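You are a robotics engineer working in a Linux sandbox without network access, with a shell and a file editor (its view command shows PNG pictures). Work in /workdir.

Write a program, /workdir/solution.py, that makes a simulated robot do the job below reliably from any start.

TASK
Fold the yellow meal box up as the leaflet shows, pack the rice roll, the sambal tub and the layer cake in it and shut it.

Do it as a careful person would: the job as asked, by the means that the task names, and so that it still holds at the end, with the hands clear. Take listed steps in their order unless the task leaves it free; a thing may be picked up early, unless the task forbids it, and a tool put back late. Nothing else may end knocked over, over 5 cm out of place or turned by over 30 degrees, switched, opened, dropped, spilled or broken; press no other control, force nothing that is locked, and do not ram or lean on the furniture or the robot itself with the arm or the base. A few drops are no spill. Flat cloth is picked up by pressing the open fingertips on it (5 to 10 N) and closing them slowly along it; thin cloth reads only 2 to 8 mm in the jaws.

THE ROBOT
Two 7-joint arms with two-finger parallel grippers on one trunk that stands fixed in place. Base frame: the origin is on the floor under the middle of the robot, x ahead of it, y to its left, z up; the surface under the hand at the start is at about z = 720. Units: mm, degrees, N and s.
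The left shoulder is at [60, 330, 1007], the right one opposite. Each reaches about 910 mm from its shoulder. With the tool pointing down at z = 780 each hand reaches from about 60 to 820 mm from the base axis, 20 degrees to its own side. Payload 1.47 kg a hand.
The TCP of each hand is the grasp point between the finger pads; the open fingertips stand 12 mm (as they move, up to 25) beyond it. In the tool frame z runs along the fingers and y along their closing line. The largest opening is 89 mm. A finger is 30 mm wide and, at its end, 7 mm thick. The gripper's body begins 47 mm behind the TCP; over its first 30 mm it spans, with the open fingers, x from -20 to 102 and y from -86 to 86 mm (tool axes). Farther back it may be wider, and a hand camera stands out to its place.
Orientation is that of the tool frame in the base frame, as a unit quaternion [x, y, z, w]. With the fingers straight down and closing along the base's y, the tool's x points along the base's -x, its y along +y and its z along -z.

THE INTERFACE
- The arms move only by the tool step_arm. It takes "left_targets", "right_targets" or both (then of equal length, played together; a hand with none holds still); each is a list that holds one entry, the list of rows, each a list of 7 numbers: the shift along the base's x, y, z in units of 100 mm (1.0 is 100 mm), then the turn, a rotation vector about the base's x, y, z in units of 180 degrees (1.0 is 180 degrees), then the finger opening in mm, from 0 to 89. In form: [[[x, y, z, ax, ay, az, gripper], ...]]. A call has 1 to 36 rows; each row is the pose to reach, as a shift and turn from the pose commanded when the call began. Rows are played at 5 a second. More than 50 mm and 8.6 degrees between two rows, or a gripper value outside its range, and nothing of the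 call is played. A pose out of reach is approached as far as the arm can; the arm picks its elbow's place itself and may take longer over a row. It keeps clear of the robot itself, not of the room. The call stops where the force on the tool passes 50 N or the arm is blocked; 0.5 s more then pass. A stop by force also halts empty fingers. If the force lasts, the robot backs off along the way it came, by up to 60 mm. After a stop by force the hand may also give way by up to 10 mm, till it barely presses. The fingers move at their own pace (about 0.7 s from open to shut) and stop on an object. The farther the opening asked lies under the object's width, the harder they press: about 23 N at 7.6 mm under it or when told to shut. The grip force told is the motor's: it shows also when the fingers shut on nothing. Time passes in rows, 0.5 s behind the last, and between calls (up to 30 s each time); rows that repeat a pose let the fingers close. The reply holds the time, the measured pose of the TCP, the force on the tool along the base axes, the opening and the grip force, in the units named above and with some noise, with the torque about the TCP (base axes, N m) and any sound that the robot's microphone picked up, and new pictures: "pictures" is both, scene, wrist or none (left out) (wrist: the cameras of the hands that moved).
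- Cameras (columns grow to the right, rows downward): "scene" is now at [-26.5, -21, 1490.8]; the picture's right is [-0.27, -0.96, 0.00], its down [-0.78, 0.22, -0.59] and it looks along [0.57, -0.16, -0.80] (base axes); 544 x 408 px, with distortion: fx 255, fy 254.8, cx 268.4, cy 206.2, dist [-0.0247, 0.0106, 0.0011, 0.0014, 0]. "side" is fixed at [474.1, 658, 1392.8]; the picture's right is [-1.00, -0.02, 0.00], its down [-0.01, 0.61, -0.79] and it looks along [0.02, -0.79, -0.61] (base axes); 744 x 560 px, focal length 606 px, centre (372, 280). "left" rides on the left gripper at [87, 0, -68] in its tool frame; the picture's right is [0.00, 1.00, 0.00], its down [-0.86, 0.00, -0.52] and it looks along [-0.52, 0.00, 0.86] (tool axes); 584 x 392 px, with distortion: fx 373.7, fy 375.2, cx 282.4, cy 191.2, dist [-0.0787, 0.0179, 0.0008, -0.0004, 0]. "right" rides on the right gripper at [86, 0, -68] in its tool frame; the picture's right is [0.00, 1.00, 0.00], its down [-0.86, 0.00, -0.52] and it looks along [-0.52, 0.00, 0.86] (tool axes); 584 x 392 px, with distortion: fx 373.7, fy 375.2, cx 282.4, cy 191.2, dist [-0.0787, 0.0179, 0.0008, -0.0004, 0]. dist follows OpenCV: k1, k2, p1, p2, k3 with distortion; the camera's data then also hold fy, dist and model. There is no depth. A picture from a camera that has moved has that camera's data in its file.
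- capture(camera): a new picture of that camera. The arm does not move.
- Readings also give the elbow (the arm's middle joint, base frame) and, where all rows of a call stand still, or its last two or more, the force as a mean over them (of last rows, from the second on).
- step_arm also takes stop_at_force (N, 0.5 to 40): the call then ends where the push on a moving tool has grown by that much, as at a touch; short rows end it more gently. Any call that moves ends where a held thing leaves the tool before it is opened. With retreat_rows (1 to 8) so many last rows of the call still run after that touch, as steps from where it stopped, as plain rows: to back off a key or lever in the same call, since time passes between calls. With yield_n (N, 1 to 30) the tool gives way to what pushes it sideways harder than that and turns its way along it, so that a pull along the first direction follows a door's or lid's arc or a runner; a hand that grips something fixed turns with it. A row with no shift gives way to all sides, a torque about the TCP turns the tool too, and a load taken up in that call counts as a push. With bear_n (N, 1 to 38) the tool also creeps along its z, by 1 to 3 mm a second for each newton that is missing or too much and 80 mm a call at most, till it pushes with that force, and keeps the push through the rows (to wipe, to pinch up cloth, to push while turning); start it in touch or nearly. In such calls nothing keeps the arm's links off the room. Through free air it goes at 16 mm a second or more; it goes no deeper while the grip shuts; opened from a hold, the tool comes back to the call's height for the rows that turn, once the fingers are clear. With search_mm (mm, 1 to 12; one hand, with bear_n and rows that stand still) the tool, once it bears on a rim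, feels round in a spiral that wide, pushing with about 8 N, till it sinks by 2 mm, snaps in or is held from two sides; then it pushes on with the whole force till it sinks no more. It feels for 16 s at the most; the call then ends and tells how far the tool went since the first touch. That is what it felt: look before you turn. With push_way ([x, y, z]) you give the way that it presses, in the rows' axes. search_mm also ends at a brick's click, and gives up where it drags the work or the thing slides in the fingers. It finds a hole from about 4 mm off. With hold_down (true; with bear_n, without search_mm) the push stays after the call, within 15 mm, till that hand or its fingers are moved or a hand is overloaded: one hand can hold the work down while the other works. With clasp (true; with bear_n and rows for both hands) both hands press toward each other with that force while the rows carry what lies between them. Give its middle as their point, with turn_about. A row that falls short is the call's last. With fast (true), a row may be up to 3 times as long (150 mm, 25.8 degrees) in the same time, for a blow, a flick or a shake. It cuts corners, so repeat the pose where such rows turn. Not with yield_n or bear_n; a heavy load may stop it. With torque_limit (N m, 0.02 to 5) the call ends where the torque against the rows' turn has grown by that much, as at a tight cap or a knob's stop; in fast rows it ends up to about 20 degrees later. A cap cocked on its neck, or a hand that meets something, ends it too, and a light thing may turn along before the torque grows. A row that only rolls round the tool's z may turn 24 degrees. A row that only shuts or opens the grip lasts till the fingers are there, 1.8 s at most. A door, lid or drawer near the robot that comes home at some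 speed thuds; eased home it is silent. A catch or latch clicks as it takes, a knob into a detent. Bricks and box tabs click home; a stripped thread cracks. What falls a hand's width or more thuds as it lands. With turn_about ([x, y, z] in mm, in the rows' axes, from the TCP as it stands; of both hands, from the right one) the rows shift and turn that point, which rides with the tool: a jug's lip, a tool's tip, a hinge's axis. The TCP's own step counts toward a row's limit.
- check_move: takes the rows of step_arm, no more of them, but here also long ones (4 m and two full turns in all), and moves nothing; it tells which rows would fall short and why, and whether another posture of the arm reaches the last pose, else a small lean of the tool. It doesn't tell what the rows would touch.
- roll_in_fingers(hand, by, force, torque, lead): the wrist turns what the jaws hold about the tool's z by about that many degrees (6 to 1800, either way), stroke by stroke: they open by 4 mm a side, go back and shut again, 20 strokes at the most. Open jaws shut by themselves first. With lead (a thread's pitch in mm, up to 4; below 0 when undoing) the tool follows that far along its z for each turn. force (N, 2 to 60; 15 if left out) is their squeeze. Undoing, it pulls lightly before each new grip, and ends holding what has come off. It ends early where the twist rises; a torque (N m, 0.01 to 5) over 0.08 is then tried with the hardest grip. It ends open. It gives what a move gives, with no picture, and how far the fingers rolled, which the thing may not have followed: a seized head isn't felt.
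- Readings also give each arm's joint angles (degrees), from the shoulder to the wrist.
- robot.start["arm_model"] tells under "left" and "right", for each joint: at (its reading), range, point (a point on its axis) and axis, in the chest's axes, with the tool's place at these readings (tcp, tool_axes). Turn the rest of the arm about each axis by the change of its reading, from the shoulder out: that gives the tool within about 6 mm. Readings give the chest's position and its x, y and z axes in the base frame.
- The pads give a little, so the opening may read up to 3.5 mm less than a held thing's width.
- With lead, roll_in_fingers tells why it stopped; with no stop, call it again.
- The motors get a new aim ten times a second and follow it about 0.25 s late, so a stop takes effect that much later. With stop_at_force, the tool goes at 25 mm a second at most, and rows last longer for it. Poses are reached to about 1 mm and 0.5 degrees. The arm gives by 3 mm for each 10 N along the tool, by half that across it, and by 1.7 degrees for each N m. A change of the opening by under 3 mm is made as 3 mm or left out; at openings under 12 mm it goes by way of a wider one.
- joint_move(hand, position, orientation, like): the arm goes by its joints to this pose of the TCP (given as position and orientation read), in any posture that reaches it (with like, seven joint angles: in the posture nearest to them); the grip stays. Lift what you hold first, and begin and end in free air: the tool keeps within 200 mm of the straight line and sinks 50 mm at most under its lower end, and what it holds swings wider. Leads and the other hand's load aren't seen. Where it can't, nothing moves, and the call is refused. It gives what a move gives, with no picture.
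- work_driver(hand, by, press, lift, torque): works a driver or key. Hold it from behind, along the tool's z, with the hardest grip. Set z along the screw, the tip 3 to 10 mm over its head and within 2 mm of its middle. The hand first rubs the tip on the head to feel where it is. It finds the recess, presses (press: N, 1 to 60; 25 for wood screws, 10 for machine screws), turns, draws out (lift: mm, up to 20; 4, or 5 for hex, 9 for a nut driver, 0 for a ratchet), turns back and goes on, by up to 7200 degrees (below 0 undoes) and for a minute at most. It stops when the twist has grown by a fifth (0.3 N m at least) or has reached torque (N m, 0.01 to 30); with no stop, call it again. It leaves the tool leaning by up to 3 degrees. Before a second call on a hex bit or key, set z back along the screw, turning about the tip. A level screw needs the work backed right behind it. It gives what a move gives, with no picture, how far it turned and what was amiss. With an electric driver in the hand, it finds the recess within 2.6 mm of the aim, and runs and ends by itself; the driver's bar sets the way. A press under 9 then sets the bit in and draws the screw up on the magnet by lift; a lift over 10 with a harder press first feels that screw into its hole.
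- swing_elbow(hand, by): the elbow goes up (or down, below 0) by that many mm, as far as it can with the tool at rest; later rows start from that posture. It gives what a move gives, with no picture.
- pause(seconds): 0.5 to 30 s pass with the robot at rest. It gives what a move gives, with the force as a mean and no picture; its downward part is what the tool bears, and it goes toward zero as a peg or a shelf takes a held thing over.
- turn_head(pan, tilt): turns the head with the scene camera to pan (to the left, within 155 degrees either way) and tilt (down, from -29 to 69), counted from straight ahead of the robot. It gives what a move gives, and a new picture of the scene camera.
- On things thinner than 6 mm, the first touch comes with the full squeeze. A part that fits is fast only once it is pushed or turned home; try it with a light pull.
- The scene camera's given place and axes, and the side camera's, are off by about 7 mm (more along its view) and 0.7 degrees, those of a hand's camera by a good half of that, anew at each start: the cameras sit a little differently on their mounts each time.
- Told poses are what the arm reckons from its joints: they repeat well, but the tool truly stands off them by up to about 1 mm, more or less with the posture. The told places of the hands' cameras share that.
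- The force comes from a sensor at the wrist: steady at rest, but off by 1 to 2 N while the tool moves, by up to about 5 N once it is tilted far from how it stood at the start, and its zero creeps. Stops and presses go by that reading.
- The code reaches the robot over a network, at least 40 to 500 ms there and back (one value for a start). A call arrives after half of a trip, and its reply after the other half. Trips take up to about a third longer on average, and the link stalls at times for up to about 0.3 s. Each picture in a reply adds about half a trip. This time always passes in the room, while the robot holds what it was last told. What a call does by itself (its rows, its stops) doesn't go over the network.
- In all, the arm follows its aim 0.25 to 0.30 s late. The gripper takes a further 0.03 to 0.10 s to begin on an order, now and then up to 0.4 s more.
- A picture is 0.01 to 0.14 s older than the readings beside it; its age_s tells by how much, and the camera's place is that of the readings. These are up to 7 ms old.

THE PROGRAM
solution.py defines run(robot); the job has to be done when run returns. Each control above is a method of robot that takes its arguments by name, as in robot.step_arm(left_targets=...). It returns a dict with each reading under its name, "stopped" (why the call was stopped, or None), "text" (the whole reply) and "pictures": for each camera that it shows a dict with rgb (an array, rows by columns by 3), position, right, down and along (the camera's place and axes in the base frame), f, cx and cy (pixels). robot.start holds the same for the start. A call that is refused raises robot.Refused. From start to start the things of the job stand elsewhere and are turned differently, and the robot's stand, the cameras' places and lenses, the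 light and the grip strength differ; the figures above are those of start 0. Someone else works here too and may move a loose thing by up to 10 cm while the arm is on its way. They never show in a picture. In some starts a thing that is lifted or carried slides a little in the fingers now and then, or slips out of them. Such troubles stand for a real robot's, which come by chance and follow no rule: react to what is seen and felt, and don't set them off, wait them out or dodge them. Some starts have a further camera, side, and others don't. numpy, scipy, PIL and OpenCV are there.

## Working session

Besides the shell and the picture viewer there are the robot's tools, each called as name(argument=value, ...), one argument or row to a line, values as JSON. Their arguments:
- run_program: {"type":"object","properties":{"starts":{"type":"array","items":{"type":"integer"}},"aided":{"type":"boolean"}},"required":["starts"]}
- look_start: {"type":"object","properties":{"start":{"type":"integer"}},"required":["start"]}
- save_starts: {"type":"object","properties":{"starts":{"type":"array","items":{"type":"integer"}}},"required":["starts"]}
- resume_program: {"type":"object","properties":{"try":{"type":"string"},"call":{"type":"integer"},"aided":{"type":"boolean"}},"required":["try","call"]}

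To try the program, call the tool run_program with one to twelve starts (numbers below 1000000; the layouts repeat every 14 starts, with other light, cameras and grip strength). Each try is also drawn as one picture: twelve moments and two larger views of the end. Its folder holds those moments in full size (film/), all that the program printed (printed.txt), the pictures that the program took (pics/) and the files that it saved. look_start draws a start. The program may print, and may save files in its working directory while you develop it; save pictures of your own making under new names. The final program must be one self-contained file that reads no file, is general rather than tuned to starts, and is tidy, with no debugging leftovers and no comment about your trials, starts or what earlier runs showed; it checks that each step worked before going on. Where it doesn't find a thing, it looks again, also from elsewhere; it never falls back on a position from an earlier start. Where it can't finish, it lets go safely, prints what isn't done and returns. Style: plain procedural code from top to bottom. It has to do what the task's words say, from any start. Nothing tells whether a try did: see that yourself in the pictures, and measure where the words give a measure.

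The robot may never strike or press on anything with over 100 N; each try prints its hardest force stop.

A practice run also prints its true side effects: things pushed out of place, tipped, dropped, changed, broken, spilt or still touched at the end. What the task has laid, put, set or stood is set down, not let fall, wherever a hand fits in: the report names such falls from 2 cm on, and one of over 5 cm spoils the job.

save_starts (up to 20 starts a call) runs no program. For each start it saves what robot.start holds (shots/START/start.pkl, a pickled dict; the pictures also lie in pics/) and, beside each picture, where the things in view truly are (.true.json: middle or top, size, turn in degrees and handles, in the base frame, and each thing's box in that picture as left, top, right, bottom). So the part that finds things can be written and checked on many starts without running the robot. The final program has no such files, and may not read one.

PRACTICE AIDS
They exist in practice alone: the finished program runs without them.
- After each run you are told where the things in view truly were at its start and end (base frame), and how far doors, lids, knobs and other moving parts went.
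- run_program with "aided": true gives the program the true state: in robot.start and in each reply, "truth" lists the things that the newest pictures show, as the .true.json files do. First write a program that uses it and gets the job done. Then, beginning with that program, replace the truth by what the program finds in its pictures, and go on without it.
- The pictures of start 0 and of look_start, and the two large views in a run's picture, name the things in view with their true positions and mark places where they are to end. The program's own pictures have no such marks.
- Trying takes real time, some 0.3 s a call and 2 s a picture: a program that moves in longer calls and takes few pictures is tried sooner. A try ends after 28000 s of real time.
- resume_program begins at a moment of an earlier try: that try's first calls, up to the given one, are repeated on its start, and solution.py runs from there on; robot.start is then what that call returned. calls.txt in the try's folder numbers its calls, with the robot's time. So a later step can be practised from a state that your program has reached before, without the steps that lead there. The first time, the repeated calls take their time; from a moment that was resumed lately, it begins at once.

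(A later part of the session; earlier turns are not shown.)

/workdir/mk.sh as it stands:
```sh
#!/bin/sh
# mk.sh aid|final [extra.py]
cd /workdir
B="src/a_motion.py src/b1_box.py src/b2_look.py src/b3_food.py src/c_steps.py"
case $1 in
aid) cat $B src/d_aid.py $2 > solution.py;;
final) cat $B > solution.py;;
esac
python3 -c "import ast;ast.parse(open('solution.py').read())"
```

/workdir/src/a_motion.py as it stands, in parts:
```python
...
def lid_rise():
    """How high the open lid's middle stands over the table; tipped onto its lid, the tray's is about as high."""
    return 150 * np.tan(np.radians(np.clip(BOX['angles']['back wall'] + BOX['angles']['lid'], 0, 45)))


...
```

```bash
cd /workdir; sed -n 300,600p src/c_steps.py; cat src/d_aid.py; cat dev/tr.sh; ls runs | tail -12
```

```text
    pause(5)
    STATE['locked'] = True


def under_lid(angle, radius, lean, opening=0):
    """The left hand on a circle round the back wall's crease: the back of its shut tips, or its lower pad."""
    point = (0, 76.5 + radius * cos(angle), 1.5 + radius * sin(angle))
    return tip_pose(point, down(180, -lean), opening, y=-opening / 2 if opening else FINGER)


def raise_back_wall():
    """Get a finger under the lid's far edge, lift it until the back wall stands, and let it sink to stand open."""
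    if BOX['angles']['lid flap'] < 17:
        fold_up('lid flap', 'left', (120, 265, 180), (0, 215, 360, 30), 35, 2, 17)
    hold_box('left', (125, 235, 180, 89, 170), (0, 15), 180, 20, 20, ['back wall', 'lid flap'])
    first, ajar = max(0, BOX['angles']['back wall'] + 0.75 * BOX['angles']['lid']) + 1.1, BOX['angles']['lid flap']
    # The finger keeps to one circle, since any push along the card would fold the lid's crease instead.
    radius = max(211, 204 + 50 * cos(ajar) - 45 * sin(ajar))
    travel(height=200, left=under_lid(first, 270, 42, 45))
    go('left', *[under_lid(by, radius, 42, 45) for by in np.linspace(first, 98, 34)], mm=13)
    pause(4)
    go('left', *[under_lid(by, radius, 42, 45) for by in range(85, 24, -10)], under_lid(29, 290, 42, 45), mm=20)
    travel(height=220, left=hover(125, 190, 180, 89, 200))
    pause(8)
    look('left', moved={'back wall': 25, 'lid': 0})
    if BOX['angles']['back wall'] < 17:
        raise Trouble('the back wall falls flat again')


# ---------------------------------------------------------------- packing and shutting

def look_into_box():
    """See the box and what lies in it from above."""
    travel(height=HOVER + 20, right=hover(0, -15, 90, 89, 190))
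    view = take('right')
    believe(locate([view], {}))
    return foods_in(view)


def find_food(name):
    """Look for a food beside the box, then in it, then from other sides."""
    level = BOX['origin'][2] + 290
    for pose in ((vec(540, -250, level), down(270), 89), None, hover(110, -130, 180, 89, 220),
                 (vec(600, -330, level), down(220), 89), (vec(450, -330, level), down(320), 89)):
        if pose:
            travel(height=200, right=pose)
        found = foods_in(take('right')) if pose else look_into_box()
        if name in found:
            return
    raise Trouble(f'the {name} is nowhere to be seen')


def room_for_fingers(name, yaw, opening):
    """The least gap between the fingers, set round a food, and the box's walls or the other foods."""
    things = [rim_places((np.zeros(3),), panel_frames(belief()))[0]]
    for other, (place, turned) in SEEN.items():
        if other != name:
            grid = [(x * FOODS[other]['length'], y * FOODS[other]['width'], 25)
                    for x in np.linspace(-0.5, 0.5, 9) for y in (-0.5, 0, 0.5)]
            things.append(place + grid @ turn(UP, turned).T)
    x, y, z = ((np.concatenate(things) - SEEN[name][0]) @ turn(UP, yaw)).T
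    return np.maximum(abs(x) - 15, abs(y) - opening / 2 - FINGER - 0.33 * z)[z > 10].min()


def grasp_of(name, blind):
    """The pose that takes a food across its width, with room for the fingers and the camera off the wall.

    blind lists the tool's rotations in which the food did not show; others are preferred.
    """
    food, (place, turned) = FOODS[name], SEEN[name]
    yaws = np.arange(60, 330, 15) if food['length'] == food['width'] else turned % 180 + vec(0, 180)

    def merit(choice):
        yaw, opening = choice
        camera_off_wall = place[1] > -330 or 135 <= yaw <= 315
        glare = sum(down(yaw)[:, 0] @ rotation[:, 0] > cos(50) for rotation in blind)
        room = min(room_for_fingers(name, yaw, opening), 10)
        return room + min(room, 0) * 3 + opening / 2 + 50 * camera_off_wall - 8 * glare - abs(yaw - 100) / 100

    choices = [(yaw, food['width'] + spare) for yaw in yaws for spare in (10, 16, 24) if yaw > 40]
    yaw, opening = max(choices, key=merit)
    if room_for_fingers(name, yaw, opening) < -4:
        raise Trouble(f'the fingers have no room round the {name}')
    return place + UP * (food['height'] + 1 + finger_reach(food['width'] - food['squeeze'])), down(yaw), opening


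def come_over(name):
    """Come down to just over a food, seeing on the way that it is still there; gives the pose that takes it."""
    blind, hidden = [], False
    for _ in range(8):
        grasp, before = grasp_of(name, blind), SEEN[name][0]
        back = grasp[1][:, 0] * (0, -35, 45)[len(blind) % 3]
        travel(height=HOVER + 20, right=(grasp[0] + UP * 95 + back, *grasp[1:]))
        if name not in foods_in(take('right')):
            blind.append(grasp[1])
        elif np.linalg.norm(SEEN[name][0] - before) < 12:
            grasp, before = grasp_of(name, blind), SEEN[name][0]
            travel(right=raised(grasp, 60))
            go('right', raised(grasp, 35))
            # From so low, glare or a wall of the box may hide it, which a second look from above tells.
            shows = name in foods_in(take('right'))
            if np.linalg.norm(SEEN[name][0] - before) < 6 and (shows or hidden):
                return grasp
            hidden = not shows
    raise Trouble(f'the {name} does not show from near by')


def pick_up(name):
    """Close on a food gently and no farther than it needs, and lift it a little."""
    food, grasp = FOODS[name], come_over(name)
    if go('right', grasp, mm=10, stop_at_force=4) and AIM['right'][0][2] > grasp[0][2] + 12:
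        raise Trouble(f'the fingers met something over the {name}')
    for spare in (5, 0.5, -food['squeeze']):
        grip('right', food['width'] + spare)
    first = reading('right', 'grip_force')
    pause(0.5)
    if max(first, reading('right', 'grip_force')) < 0.6:
        raise Slipped('the fingers missed it')
    STATE['carrying'] = name
    go('right', raised(AIM['right'], 20), mm=5)


def put_in(name):
    """Carry a food low over the table, lift it over the front wall and set it down on the base."""
    food, opening = FOODS[name], AIM['right'][2]

    def carried(y, foot):
        return tip_pose((food['place'][0], y, foot + food['height']), down(90), opening)

    level = food['height'] + finger_reach(opening)
    if ((AIM['right'][0] - BOX['origin']) @ box_axes())[1] < -225:
        travel(height=level + 42, right=carried(-225, 42))
    look('left', moved={'back wall': BOX['angles']['back wall']})
    goal = carried(food['place'][1], CARD + 0.5)
    travel(height=level + 76, right=raised(goal, 15))
    go('right', goal, mm=4)
    STATE['carrying'] = None
    grip('right', food['width'] + 8)
    go('right', raised(AIM['right'], 80), mm=15)


def lies_packed(name):
    x, y, _ = (SEEN[name][0] - BOX['origin']) @ box_axes()
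    askew = 0 if name == 'sambal tub' else abs((SEEN[name][1] - BOX['yaw']) % 180 - 90)
    return np.hypot(x - FOODS[name]['place'][0], y - FOODS[name]['place'][1]) < 10 and askew < 15


def pack(name):
    """Bring a food to its place in the box, picking it up again wherever it gets to."""
    lift_hands()
    travel(left=hover(0, 220, 270, 89, 230))
    find_food(name)
    for _ in range(6):
        if lies_packed(name):
            return
        try:
            pick_up(name)
            put_in(name)
        except Slipped as why:
            print(f'Taking the {name}: {why}')
            STATE['carrying'] = None
            grip('right', FOODS[name]['width'] + 10)
        if name not in look_into_box():
            find_food(name)
    raise Trouble(f'the {name} does not stay in its place')


def shut_lid():
    """Swing the lid over with the left hand, tuck its flap in with the right and press it home."""
    def on_lid(angle, along, opening):
        point = (0, 76.5 - along * sin(angle) + 1.5 * cos(angle), 59.6 + along * cos(angle) + 1.5 * sin(angle))
        return tip_pose(point, down(180, -38), opening, y=opening / 2 + FINGER)

    def astride(lean, forward=0, downward=0):
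        """One finger behind the back wall, the other on the lid."""
        return pushing('left', tip_pose((0, 78, 50), down(180, -lean), 89, y=-44.5), (0, -forward, -downward))

    def ahead(y, height, lean=0, force=0):
        return pushing('right', tip_pose((0, y, height), down(90, lean), x=NARROW), (0, force, 0), NARROW)

    for _ in range(3):
        keep_in_place()
        take_places(hover(0, 280, 180, 0, 230), hover(0, -60, 90, 89, 170))
        if look('right') < 25 and not astray(2.2):
            break
    travel(height=220, left=under_lid(12, 300, 55), right=ahead(-88, 30, 30))
    go_both([under_lid(14, 230, 55), under_lid(16, 180, 55)], [ahead(-78.5, 30, 30)], mm=20)
    go('left', *[under_lid(by, 180, np.interp(by, (40, 80), (55, 38))) for by in range(20, 101, 5)], mm=15)
    for angle, along, opening in ((20, 110, 30), (30, 100, 60), (40, 92, 89), (48, 88, 89), (56, 85, 89)):
        go('left', on_lid(angle, along, opening), mm=8)
    go('left', astride(31), mm=5)
    # Unless it is pressed home, the lid will from now on spring back to stand upright.
    BOX['angles'].update({'back wall': 49, 'lid': 41, 'lid flap': 87})
    go('right', ahead(-115, 40, 15), ahead(-118, 95), ahead(-100, 95))
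    # The fingers sink along with the flap's edge, which would jam if it had to slide on them.
    for angle, force in ((115, 2), (123, 4), (133, 4), (143, 4), (153, 3), (163, 3), (169, 3)):
        edge_y, edge_z = -50.9 - 51 * sin(angle), 124.5 + 51 * cos(angle)
        go_both([astride(31, force)], [ahead(edge_y, max(66, edge_z - 12), force=force)], mm=3)
    for lean, y in ((28, -62), (25, -63), (22, -65)):
        go_both([astride(lean, 3, 3)], [ahead(y, 66, force=3)], mm=2)
    go_both([astride(21, 2, 3)], [ahead(-90, 68), ahead(-115, 80, 10), ahead(-100, 30, 30), ahead(-78.5, 30, 30)])
    go('left', *[astride(lean, 2, 4) for lean in np.linspace(20, 6, 10)])
    pause(6)
    go_both([raised(astride(6), 25)], [ahead(-95, 35, 30)], mm=5)
    take_places(hover(0, 260, 270, 89, 230), hover(0, -50, 90, 89, 190))
    pause(3)
    view = take('right')
    if len(foods_in(view)) > 1:
        raise Trouble('the lid springs open')
    BOX['angles']['back wall'] = 88
    believe(locate([view], {'lid': 92}))
    if BOX['angles']['lid'] < 86:
        raise Trouble('the lid stands ajar')


STEPS = (
    ('lay out the blank', lay_out_blank),
    ('calibrate the cameras', calibrate_cameras),
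    ('fold up the left side', fold_up, 'left side', 'left', (-140, 0, 0), (55, 0, 180, 0), 154, 7, 88),
    ('fold up the right side', fold_up, 'right side', 'right', (140, 0, 180), (-50, 0, 0, 0), 154, 7, 88),
    ('fold in the front ears', fold_ears, 'front'),
    ('fold in the back ears', fold_ears, 'back'),
    ('fold and lock the front wall', lock_front),
    ('draw the box over', draw_box),
    ('raise the back wall', raise_back_wall),
    ('fold the left wing', fold_up, 'left lid wing', 'left', (-120, 224, 0), (35, 222, 180, 30), 158, 5, 90),
    ('fold the right wing', fold_up, 'right lid wing', 'left', (120, 224, 180), (-30, 222, 360, 30), 158, 5, 90),
    ('fold the flap', fold_up, 'lid flap', 'left', (120, 265, 180), (0, 215, 360, 30), 92, 3, 42),
    ('set the box on its base', draw_box),
    ('pack the rice roll', pack, 'rice roll'),
    ('pack the sambal tub', pack, 'sambal tub'),
    ('pack the layer cake', pack, 'layer cake'),
    ('shut the lid', shut_lid),
)


def let_go():
    """Set down what is carried, open the fingers on what they hold, and take both hands up."""
    try:
        if name := STATE['carrying']:
            STATE['carrying'] = None
            go('right', raised(AIM['right'], CARD + FOODS[name]['height'] - tip_height('right')), stop_at_force=2)
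        if 2 < reading('right', 'grip_width') < 75:
            grip('right', reading('right', 'grip_width') + 10)
        lift_hands()
    except (Trouble, STATE['robot'].Refused) as why:
        print('The hands could not be taken clear:', why)


def attempt(what, step, *arguments):
    """Try a step up to three times, finding the box anew after a failure; tells whether it worked."""
    for again in range(3):
        try:
            if again:
                find_box()
            step(*arguments)
            return True
        except (Trouble, STATE['robot'].Refused) as why:
            print(f'Trying to {what}: {why}')
            let_go()
    return False


def begin(robot):
    """Take up the hands' poses; the box's place stays a blank until it has been seen."""
    STATE.update(robot=robot, reply=robot.start, clicks=0, holder=None, carrying=None,
                 touched=False, calibrated=False, locked=False)
    BOX.update(origin=vec(520, 0, 720), yaw=0.0, tipped=False, angles=dict.fromkeys(PANELS, 0.0))
    for hand in HANDS:
        AIM[hand] = (*measured(hand), min(89.0, float(reading(hand, 'grip_width'))))
        keep_elbow_up(hand)


def run(robot):
    begin(robot)
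    for number, step in enumerate(STEPS):
        if not attempt(*step):
            print('Not done:', ', '.join(what for what, *_ in STEPS[number:]))
            return
    print('The box is folded, packed and shut.')

# ---- development aid: tracing
import copy, pickle, sys, time
TRUTH={}; DATA=[]; CUR=['']; CALLS=[0]; MINF=[None]
AB={'left side':'Ls','right side':'Rs','left front ear':'Lfe','right front ear':'Rfe','left back ear':'Lbe','right back ear':'Rbe','front wall':'F','wall top':'T','inner wall':'I','back wall':'B','lid':'Lid','left lid wing':'Lw','right lid wing':'Rw','lid flap':'Fl'}
def upd(r):
    CALLS[0]+=1; t=r.get('truth') or []
    for x in (t['things'] if isinstance(t,dict) else t): TRUTH[x['name'].replace('yellow meal box','').strip() or 'box']=x
def tru():
    if 'box' not in TRUTH: return ''
    b=TRUTH['box']; d=box_axes().T@(vec(*b['centre'])-BOX['origin'])
    return ' '.join(f"{v}={TRUTH[k]['now']:.0f}" for k,v in AB.items() if k in TRUTH and abs(TRUTH[k]['now'])>.5)+f" box={np.round(d).astype(int).tolist()},{b['yaw']-BOX['yaw']:.1f},{b['tilt']}"
_note=note
def note(reply):
    _note(reply); upd(reply); f=sys._getframe(1); names=[]
    while f and f.f_code.co_name!='run':
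        if f.f_code.co_name not in ('play','go','go_both','traced','note'): names.append(f.f_code.co_name)
        f=f.f_back
    s=f"{CALLS[0]} {reply['time_s']:.0f}s {'<'.join(names[:2])}"
    for h in HANDS:
        p,R=measured(h); p=box_axes().T@(p+R[:,2]*finger_reach(reading(h,'grip_width'))-BOX['origin'])
        s+=f" {h[0]}{np.round(p).astype(int).tolist()}F{np.round(box_axes().T@reading(h,'ft_force')).astype(int).tolist()}g{reading(h,'grip_width'):.0f}/{reading(h,'grip_force'):.0f}".replace(', ',',')
    ex=' '.join(l for l in reply['text'].splitlines() if 'heard' in l or 'reach' in l)+' '+(reply['stopped'] or '')[:90]
    open('trace.txt','a').write(s+' '+tru()+' '+ex+'\n')
    open('q.txt','a').write(f"{CALLS[0]} "+' '.join(str(reply[h+k]) for h in HANDS for k in ('_joint angles','_elbow'))+'\n')
    return reply
def _wrap(what,fn):
    def traced(*a):
        CUR[0]=what; open('trace.txt','a').write('== '+what+'\n')
        try: return fn(*a)
        finally:
            open('log.txt','a').write(f"{CALLS[0]} {what[-18:]}: {tru()}\n"); pickle.dump((dict(AIM),copy.deepcopy(BOX),MOUNT,SEEN,{k:v for k,v in STATE.items() if k not in ('robot','reply')}),open(f'state{CALLS[0]}.pkl','wb'))
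    return traced
STEPS=tuple((s[0],_wrap(s[0],s[1]),*s[2:]) for s in STEPS)
def take(camera):
    r=STATE['robot'].capture(camera=camera); upd(r); p=dict(r['pictures'][camera]); p['camera']=camera; DATA.append(0)
    pickle.dump(dict(pic=p,truth=copy.deepcopy(TRUTH),box=copy.deepcopy(BOX),mount=dict(MOUNT),step=CUR[0],tool=measured(camera) if camera in HANDS else None,n=CALLS[0]),open(f'v{len(DATA):03d}.pkl','wb'))
    return view_of(camera,p)
_locate=locate
def locate(views,moved):
    t=time.process_time(); s=f"v{len(DATA)} {CUR[0][-14:]}"
    try:
        g=_locate(views,moved); met,due=edge_count(views,g,3); s+=f" sup{100*met//max(due,1)}/{due} sh{np.hypot(g['x']-BOX['origin'][0],g['y']-BOX['origin'][1]):.0f}"
        if 'box' in TRUTH:
            b=TRUTH['box']; d=turn(UP,-b['yaw'])@vec(g['x']-b['centre'][0],g['y']-b['centre'][1],0); s+=f" e{d[0]:.1f},{d[1]:.1f},{g['yaw']-b['yaw']:.1f}"
        s+=' T'*bool(g['tipped'])+''.join(f" {AB[n]}={g[n]:.0f}"+(f"({TRUTH[n]['now']:.0f})" if n in TRUTH else '') for n in moved); return g
    except Trouble: s+=' LOST'; raise
    finally: open('looks.txt','a').write(s+f" {time.process_time()-t:.1f}s\n")
_run=run
def run(robot):
    upd(robot.start); CALLS[0]=0; _run(robot)
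#!/bin/sh
sed -e 's/Ls=.*I=[0-9]* //' -e 's/ out of reach, approached as far as the arm can/ OOR/' runs/$1/trace.txt | cut -c1-${2:-190}
089_start54
090_start54
091_start54
092_start54
093_start54
094_start114
094_start116
094_start118
094_start119
094_start121
094_start123
094_start125
```

```bash
cd /workdir; for r in runs/094_*; do echo "== $r"; cat $r/printed.txt | head -5; grep -E "back wall|wing|flap|its base|cake|shut the" $r/log.txt | sed -e 's/Ls=.*I=[0-9]* //' | cut -c1-150; done
```

```text
== runs/094_start114
The box is folded, packed and shut.
270 aise the back wall: B=33 Fl=20 box=[1, 1, 1],0.2,0
294 fold the left wing: B=33 Lw=94 Fl=20 box=[0, 13, 43],0.1,33
318 old the right wing: B=33 Lw=94 Rw=98 Fl=20 box=[1, 13, 43],0.2,33
337 fold the flap: B=33 Lw=94 Rw=98 Fl=54 box=[1, 12, 43],0.2,33
355 he box on its base: B=33 Lid=-1 Lw=94 Rw=97 Fl=54 box=[1, 2, 1],0.5,0
427 ack the layer cake: B=33 Lid=-1 Lw=94 Rw=97 Fl=54 box=[0, 1, 1],0.2,0
463 shut the lid: B=88 Lid=93 Lw=94 Rw=97 Fl=87 box=[1, 0, 1],-0.6,0
== runs/094_start116
The box is folded, packed and shut.
283 aise the back wall: B=33 Fl=20 box=[0, 2, 1],-0.1,0
307 fold the left wing: B=33 Lw=94 Fl=20 box=[-1, 13, 43],-0.2,33
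332 old the right wing: B=33 Lw=94 Rw=97 Fl=20 box=[0, 13, 43],-0.2,33
352 fold the flap: B=33 Lw=94 Rw=97 Fl=55 box=[0, 13, 43],-0.2,33
370 he box on its base: B=33 Lid=-1 Lw=94 Rw=97 Fl=55 box=[0, 2, 1],-0.2,0
445 ack the layer cake: B=33 Lid=-1 Lw=94 Rw=97 Fl=55 box=[-1, 1, 1],-0.2,0
481 shut the lid: B=88 Lid=94 Lw=94 Rw=97 Fl=86 box=[-4, 0, 1],-0.8,0
== runs/094_start118
The box is folded, packed and shut.
267 aise the back wall: B=33 Fl=20 box=[0, 1, 1],0.0,0
291 fold the left wing: B=32 Lw=94 Fl=20 box=[-1, 12, 42],-0.1,32
315 old the right wing: B=32 Lw=94 Rw=97 Fl=20 box=[0, 13, 43],0.1,32
334 fold the flap: B=32 Lw=94 Rw=97 Fl=54 box=[0, 13, 43],0.0,32
352 he box on its base: B=32 Lid=-1 Lw=94 Rw=97 Fl=54 box=[-1, 1, 1],0.1,0
431 ack the layer cake: B=32 Lid=-1 Lw=94 Rw=97 Fl=54 box=[-1, 0, 1],0.1,0
467 shut the lid: B=88 Lid=94 Lw=94 Rw=97 Fl=86 box=[0, 0, 1],0.2,0
== runs/094_start119
The box is folded, packed and shut.
271 aise the back wall: B=33 Fl=19 box=[0, 0, 1],-0.1,0
295 fold the left wing: B=32 Lw=94 Fl=19 box=[-1, 12, 43],-0.2,32
319 old the right wing: B=32 Lw=94 Rw=97 Fl=19 box=[0, 11, 43],0.0,32
338 fold the flap: B=32 Lw=94 Rw=97 Fl=54 box=[1, 12, 43],0.0,32
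356 he box on its base: B=33 Lid=-1 Lw=94 Rw=97 Fl=54 box=[-1, 0, 1],0.2,0
428 ack the layer cake: B=33 Lid=-1 Lw=94 Rw=97 Fl=54 box=[-1, 0, 1],0.1,0
463 shut the lid: B=88 Lid=93 Lw=94 Rw=97 Fl=87 box=[0, -3, 1],0.4,0
== runs/094_start121
The box is folded, packed and shut.
262 aise the back wall: B=33 Fl=20 box=[1, 2, 1],0.2,0
286 fold the left wing: B=32 Lw=95 Fl=20 box=[0, 13, 42],0.2,32
310 old the right wing: B=32 Lw=94 Rw=97 Fl=20 box=[2, 12, 42],0.3,32
330 fold the flap: B=32 Lw=94 Rw=97 Fl=54 box=[2, 13, 42],0.3,32
348 he box on its base: B=32 Lid=-1 Lw=94 Rw=97 Fl=54 box=[0, 1, 2],0.1,0
420 ack the layer cake: B=32 Lid=-1 Lw=94 Rw=97 Fl=54 box=[1, 1, 1],0.1,0
456 shut the lid: B=88 Lid=94 Lw=94 Rw=97 Fl=86 box=[-1, 1, 1],-0.0,0
== runs/094_start123
The box is folded, packed and shut.
294 aise the back wall: B=33 Fl=20 box=[0, 1, 1],0.2,0
318 fold the left wing: B=33 Lw=95 Fl=20 box=[-1, 12, 43],0.2,33
342 old the right wing: B=33 Lw=95 Rw=98 Fl=20 box=[1, 13, 43],0.4,33
361 fold the flap: B=33 Lw=95 Rw=98 Fl=55 box=[1, 12, 43],0.4,33
379 he box on its base: B=33 Lid=-1 Lw=95 Rw=98 Fl=55 box=[0, 2, 2],0.5,0
453 ack the layer cake: B=33 Lid=-1 Lw=95 Rw=98 Fl=55 box=[0, 2, 1],0.1,0
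489 shut the lid: B=88 Lid=93 Lw=95 Rw=97 Fl=87 box=[1, 1, 1],-0.4,0
== runs/094_start125
The box is folded, packed and shut.
274 aise the back wall: B=33 Fl=22 box=[0, 0, 1],-0.2,0
297 fold the left wing: B=32 Lw=94 Fl=22 box=[-1, 13, 43],-0.4,32
321 old the right wing: B=32 Lw=94 Rw=97 Fl=22 box=[2, 12, 43],-0.1,32
341 fold the flap: B=32 Lw=94 Rw=97 Fl=54 box=[1, 12, 43],-0.2,33
359 he box on its base: B=33 Lid=-1 Lw=94 Rw=97 Fl=54 box=[1, 1, 1],-0.2,0
432 ack the layer cake: B=33 Lid=-1 Lw=94 Rw=97 Fl=54 box=[0, 1, 1],-0.3,0
468 shut the lid: B=88 Lid=93 Lw=94 Rw=97 Fl=87 box=[2, 0, 1],0.4,0
```

```bash
cd /workdir; ls runs/094_start116 | grep -v pkl | head -20; ls runs/094_start116/film; awk 'length>120' src/a_motion.py src/b*.py src/c_steps.py
```

```text
calls.txt
film
film.png
log.txt
looks.txt
pics
printed.txt
q.txt
solution.py
trace.txt
00_0s.png
01_50s.png
02_85s.png
03_116s.png
04_167s.png
05_237s.png
06_337s.png
07_467s.png
08_641s.png
09_754s.png
10_885s.png
11_1030s.png
```

```bash
cd /workdir; for r in runs/094_*; do echo "== $r"; awk '/== raise the back/{f=1} /== fold the left wing/{f=0} f' $r/trace.txt | sed -e 's/Ls=.*I=[0-9]* //' | grep -E "raise_back_wall" | grep -E "B=[5-9][0-9]" | cut -c1-170 | head -3; done; python3 - <<'E'
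import re
p='src/a_motion.py'
s=open(p).read()
old='''    """How high the open lid's middle stands over the table; tipped onto its lid, the tray's is about as high."""'''
new='''    """How high the middle of the open lid stands over the table, or that of the tray when the box is tipped."""'''
assert old in s
open(p,'w').write(s.replace(old,new))
E
./mk.sh final; python3 dev/mock.py | tail -5; cp solution.py dev/final_v2.py; python3 -m pyflakes solution.py 2>&1 | head; wc solution.py
```

```text
== runs/094_start114
265 553s raise_back_wall<attempt l[0,27,249]F[0,1,2]g45/0 r[-2,18,3]F[-3,-3,20]g0/23 B=86 Fl=26 box=[1, 1, 1],0.2,0  
266 557s pause<raise_back_wall l[0,27,250]F[0,1,1]g45/0 r[-2,18,3]F[-3,-3,20]g0/23 B=87 Fl=26 box=[1, 1, 1],0.2,0  
== runs/094_start116
278 598s raise_back_wall<attempt l[-1,27,250]F[-1,0,1]g45/0 r[-2,18,3]F[-4,-2,21]g0/15 B=85 Fl=26 box=[0, 1, 1],-0.0,0  
279 603s pause<raise_back_wall l[0,27,251]F[-1,0,1]g45/0 r[-2,18,3]F[-4,-2,21]g0/15 B=86 Fl=26 box=[0, 1, 1],-0.0,0  
== runs/094_start118
262 506s raise_back_wall<attempt l[1,28,249]F[0,1,1]g45/0 r[-2,19,4]F[-3,-2,20]g0/19 B=86 Fl=26 box=[0, 1, 1],-0.0,0  
263 511s pause<raise_back_wall l[1,28,249]F[0,1,1]g45/0 r[-2,19,4]F[-3,-2,21]g0/19 B=86 Fl=26 box=[0, 1, 1],-0.0,0  
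== runs/094_start119
266 514s raise_back_wall<attempt l[0,27,251]F[-1,1,0]g45/1 r[-1,19,3]F[-3,-4,22]g0/17 B=86 Fl=25 box=[1, 0, 1],-0.1,0  
267 518s pause<raise_back_wall l[0,27,251]F[-1,1,0]g45/0 r[-1,19,3]F[-3,-3,22]g0/17 B=86 Fl=25 box=[1, 0, 1],-0.1,0  
== runs/094_start121
257 512s raise_back_wall<attempt l[0,27,250]F[1,-1,2]g44/0 r[-2,18,4]F[-3,-1,21]g0/17 B=86 Fl=26 box=[2, 1, 1],0.1,0  
258 517s pause<raise_back_wall l[-1,27,250]F[2,-1,2]g44/0 r[-2,19,4]F[-3,-1,22]g0/17 B=86 Fl=26 box=[2, 1, 1],0.1,0  
== runs/094_start123
289 645s raise_back_wall<attempt l[0,27,249]F[0,1,0]g45/0 r[-2,18,3]F[-2,-2,20]g0/20 B=86 Fl=26 box=[1, 0, 1],0.2,0  
290 650s pause<raise_back_wall l[0,28,249]F[0,1,1]g45/0 r[-2,18,3]F[-2,-2,20]g0/20 B=86 Fl=26 box=[1, 0, 1],0.2,0  
== runs/094_start125
269 525s raise_back_wall<attempt l[-1,27,247]F[0,1,1]g45/0 r[-1,19,3]F[-2,-2,18]g0/23 B=86 Fl=28 box=[1, 0, 1],-0.3,0  
270 529s pause<raise_back_wall l[-1,27,247]F[0,1,1]g45/0 r[-1,19,3]F[-2,-2,18]g0/22 B=86 Fl=28 box=[1, 0, 1],-0.3,0  
Trying to set the box on its base: the box does not come along
Trying to set the box on its base: the box is nowhere to be seen
Trying to set the box on its base: the box is nowhere to be seen
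Not done: set the box on its base, pack the rice roll, pack the sambal tub, pack the layer cake, shut the lid
calls 344 time 927.3999999999999
python3.13: No module named pyflakes
 1292  8056 61343 solution.py
```

View /workdir/runs/094_start116/film.png

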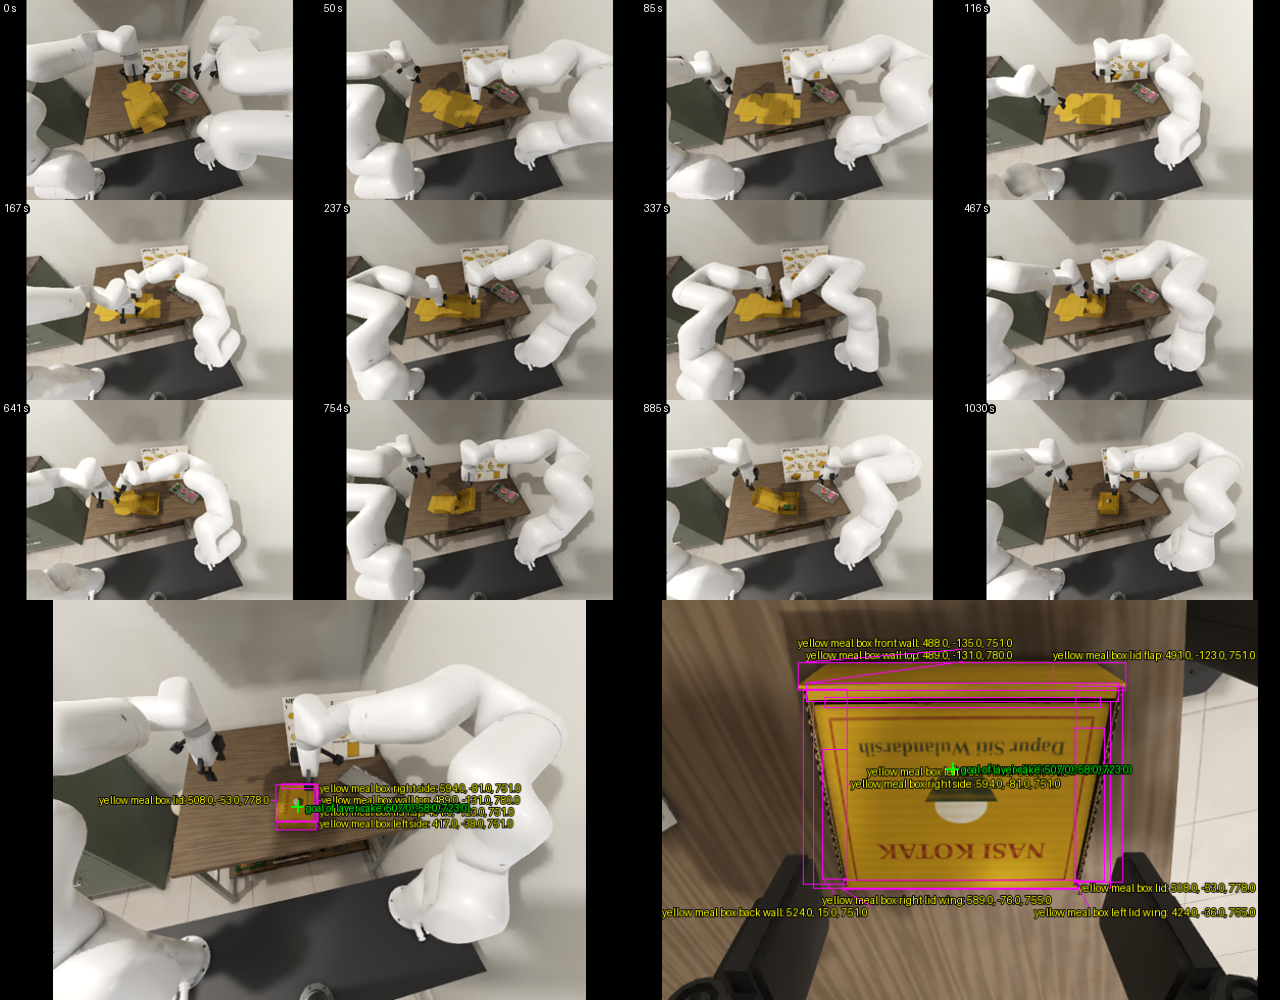

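```bash
cd /workdir; cat dev/mock.py
```

```text
"""dry run of solution.py against a mock robot (row limits, Python errors)"""
import pickle,os,tempfile,numpy as np,sys
from scipy.spatial.transform import Rotation as Ro
src=open('/workdir/solution.py').read(); start=pickle.load(open('/workdir/shots/2/start.pkl','rb')); os.chdir(tempfile.mkdtemp())
G={'__name__':'x'}; exec(compile(src,'solution.py','exec'),G)
class Robot:
    class Refused(Exception): pass
    def __init__(s):
        s.start=start; s.r={k:v for k,v in start.items()}; s.r.update(text='heard: click, click',stopped=None,time_s=0); s.n=0
        for h in('left','right'): s.r[h+'_ft_force']=[0,0,30]; s.r[h+'_grip_force']=3
    def step_arm(s,left_targets=None,right_targets=None,**o):
        s.n+=1; rep=dict(s.r)
        for h,t in(('left',left_targets),('right',right_targets)):
            if t is None: continue
            rows=np.array(t[0]); assert 1<=len(rows)<=36; last=np.zeros(7)
            for r in rows:
                a=np.degrees((Ro.from_rotvec(r[3:6]*np.pi)*Ro.from_rotvec(last[3:6]*np.pi).inv()).magnitude())
                assert np.linalg.norm(r[:3]-last[:3])<=.5 and a<=8.6 and 0<=r[6]<=89,(r,last,a); last=r
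            s.r[h+'_position']=np.array(G['AIM'][h][0])+last[:3]*100; s.r[h+'_orientation']=(Ro.from_rotvec(last[3:6]*np.pi)*Ro.from_matrix(G['AIM'][h][1])).as_quat(); s.r[h+'_grip_width']=last[6]
        s.r['time_s']+=len(rows)/5+.7; rep=dict(s.r)
        if 'stop_at_force' in o and not G['STATE']['touched']: rep['stopped']='touch'; s.r['right_position'][2]=745
        f=sys._getframe(1); names=[]
        while f: names.append(f.f_code.co_name); f=f.f_back
        if 'crack' in names and len(rows)>=5 and not(left_targets and right_targets):
            fr=sys._getframe(1)
            while fr.f_code.co_name!='crack': fr=fr.f_back
            if 'floor' in fr.f_locals: rep[fr.f_locals['hand']+'_ft_force']=G['box_axes']()@fr.f_locals['outward']*10
        if 'put_in' in names: n=G['STATE']['carrying']; n and FOOD.update({n:(G['BOX']['origin']+G['box_axes']()@np.array([*G['FOODS'][n]['place'],3]),G['BOX']['yaw']+90)})
        return rep
    def pause(s,seconds): s.r['time_s']+=seconds; return dict(s.r)
    def swing_elbow(s,**k): return dict(s.r)
    def turn_head(s,**k): return dict(s.r)
    def capture(s,camera): return {'pictures':start['pictures']}
FOOD={'rice roll':(np.array([458.,-441,723]),91),'sambal tub':(np.array([533.,-439,723]),91),'layer cake':(np.array([607.,-437,723]),91)}
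G['locate']=lambda views,moved:{**G['belief'](),**{k:(v) for k,v in moved.items()}}
def foods_in(view):
    if sys._getframe(1).f_code.co_name=="shut_lid": return {}
    G["SEEN"].update(FOOD); return FOOD
G['foods_in']=foods_in
r=Robot(); G['run'](r); print('calls',r.n,'time',r.r['time_s'])
```

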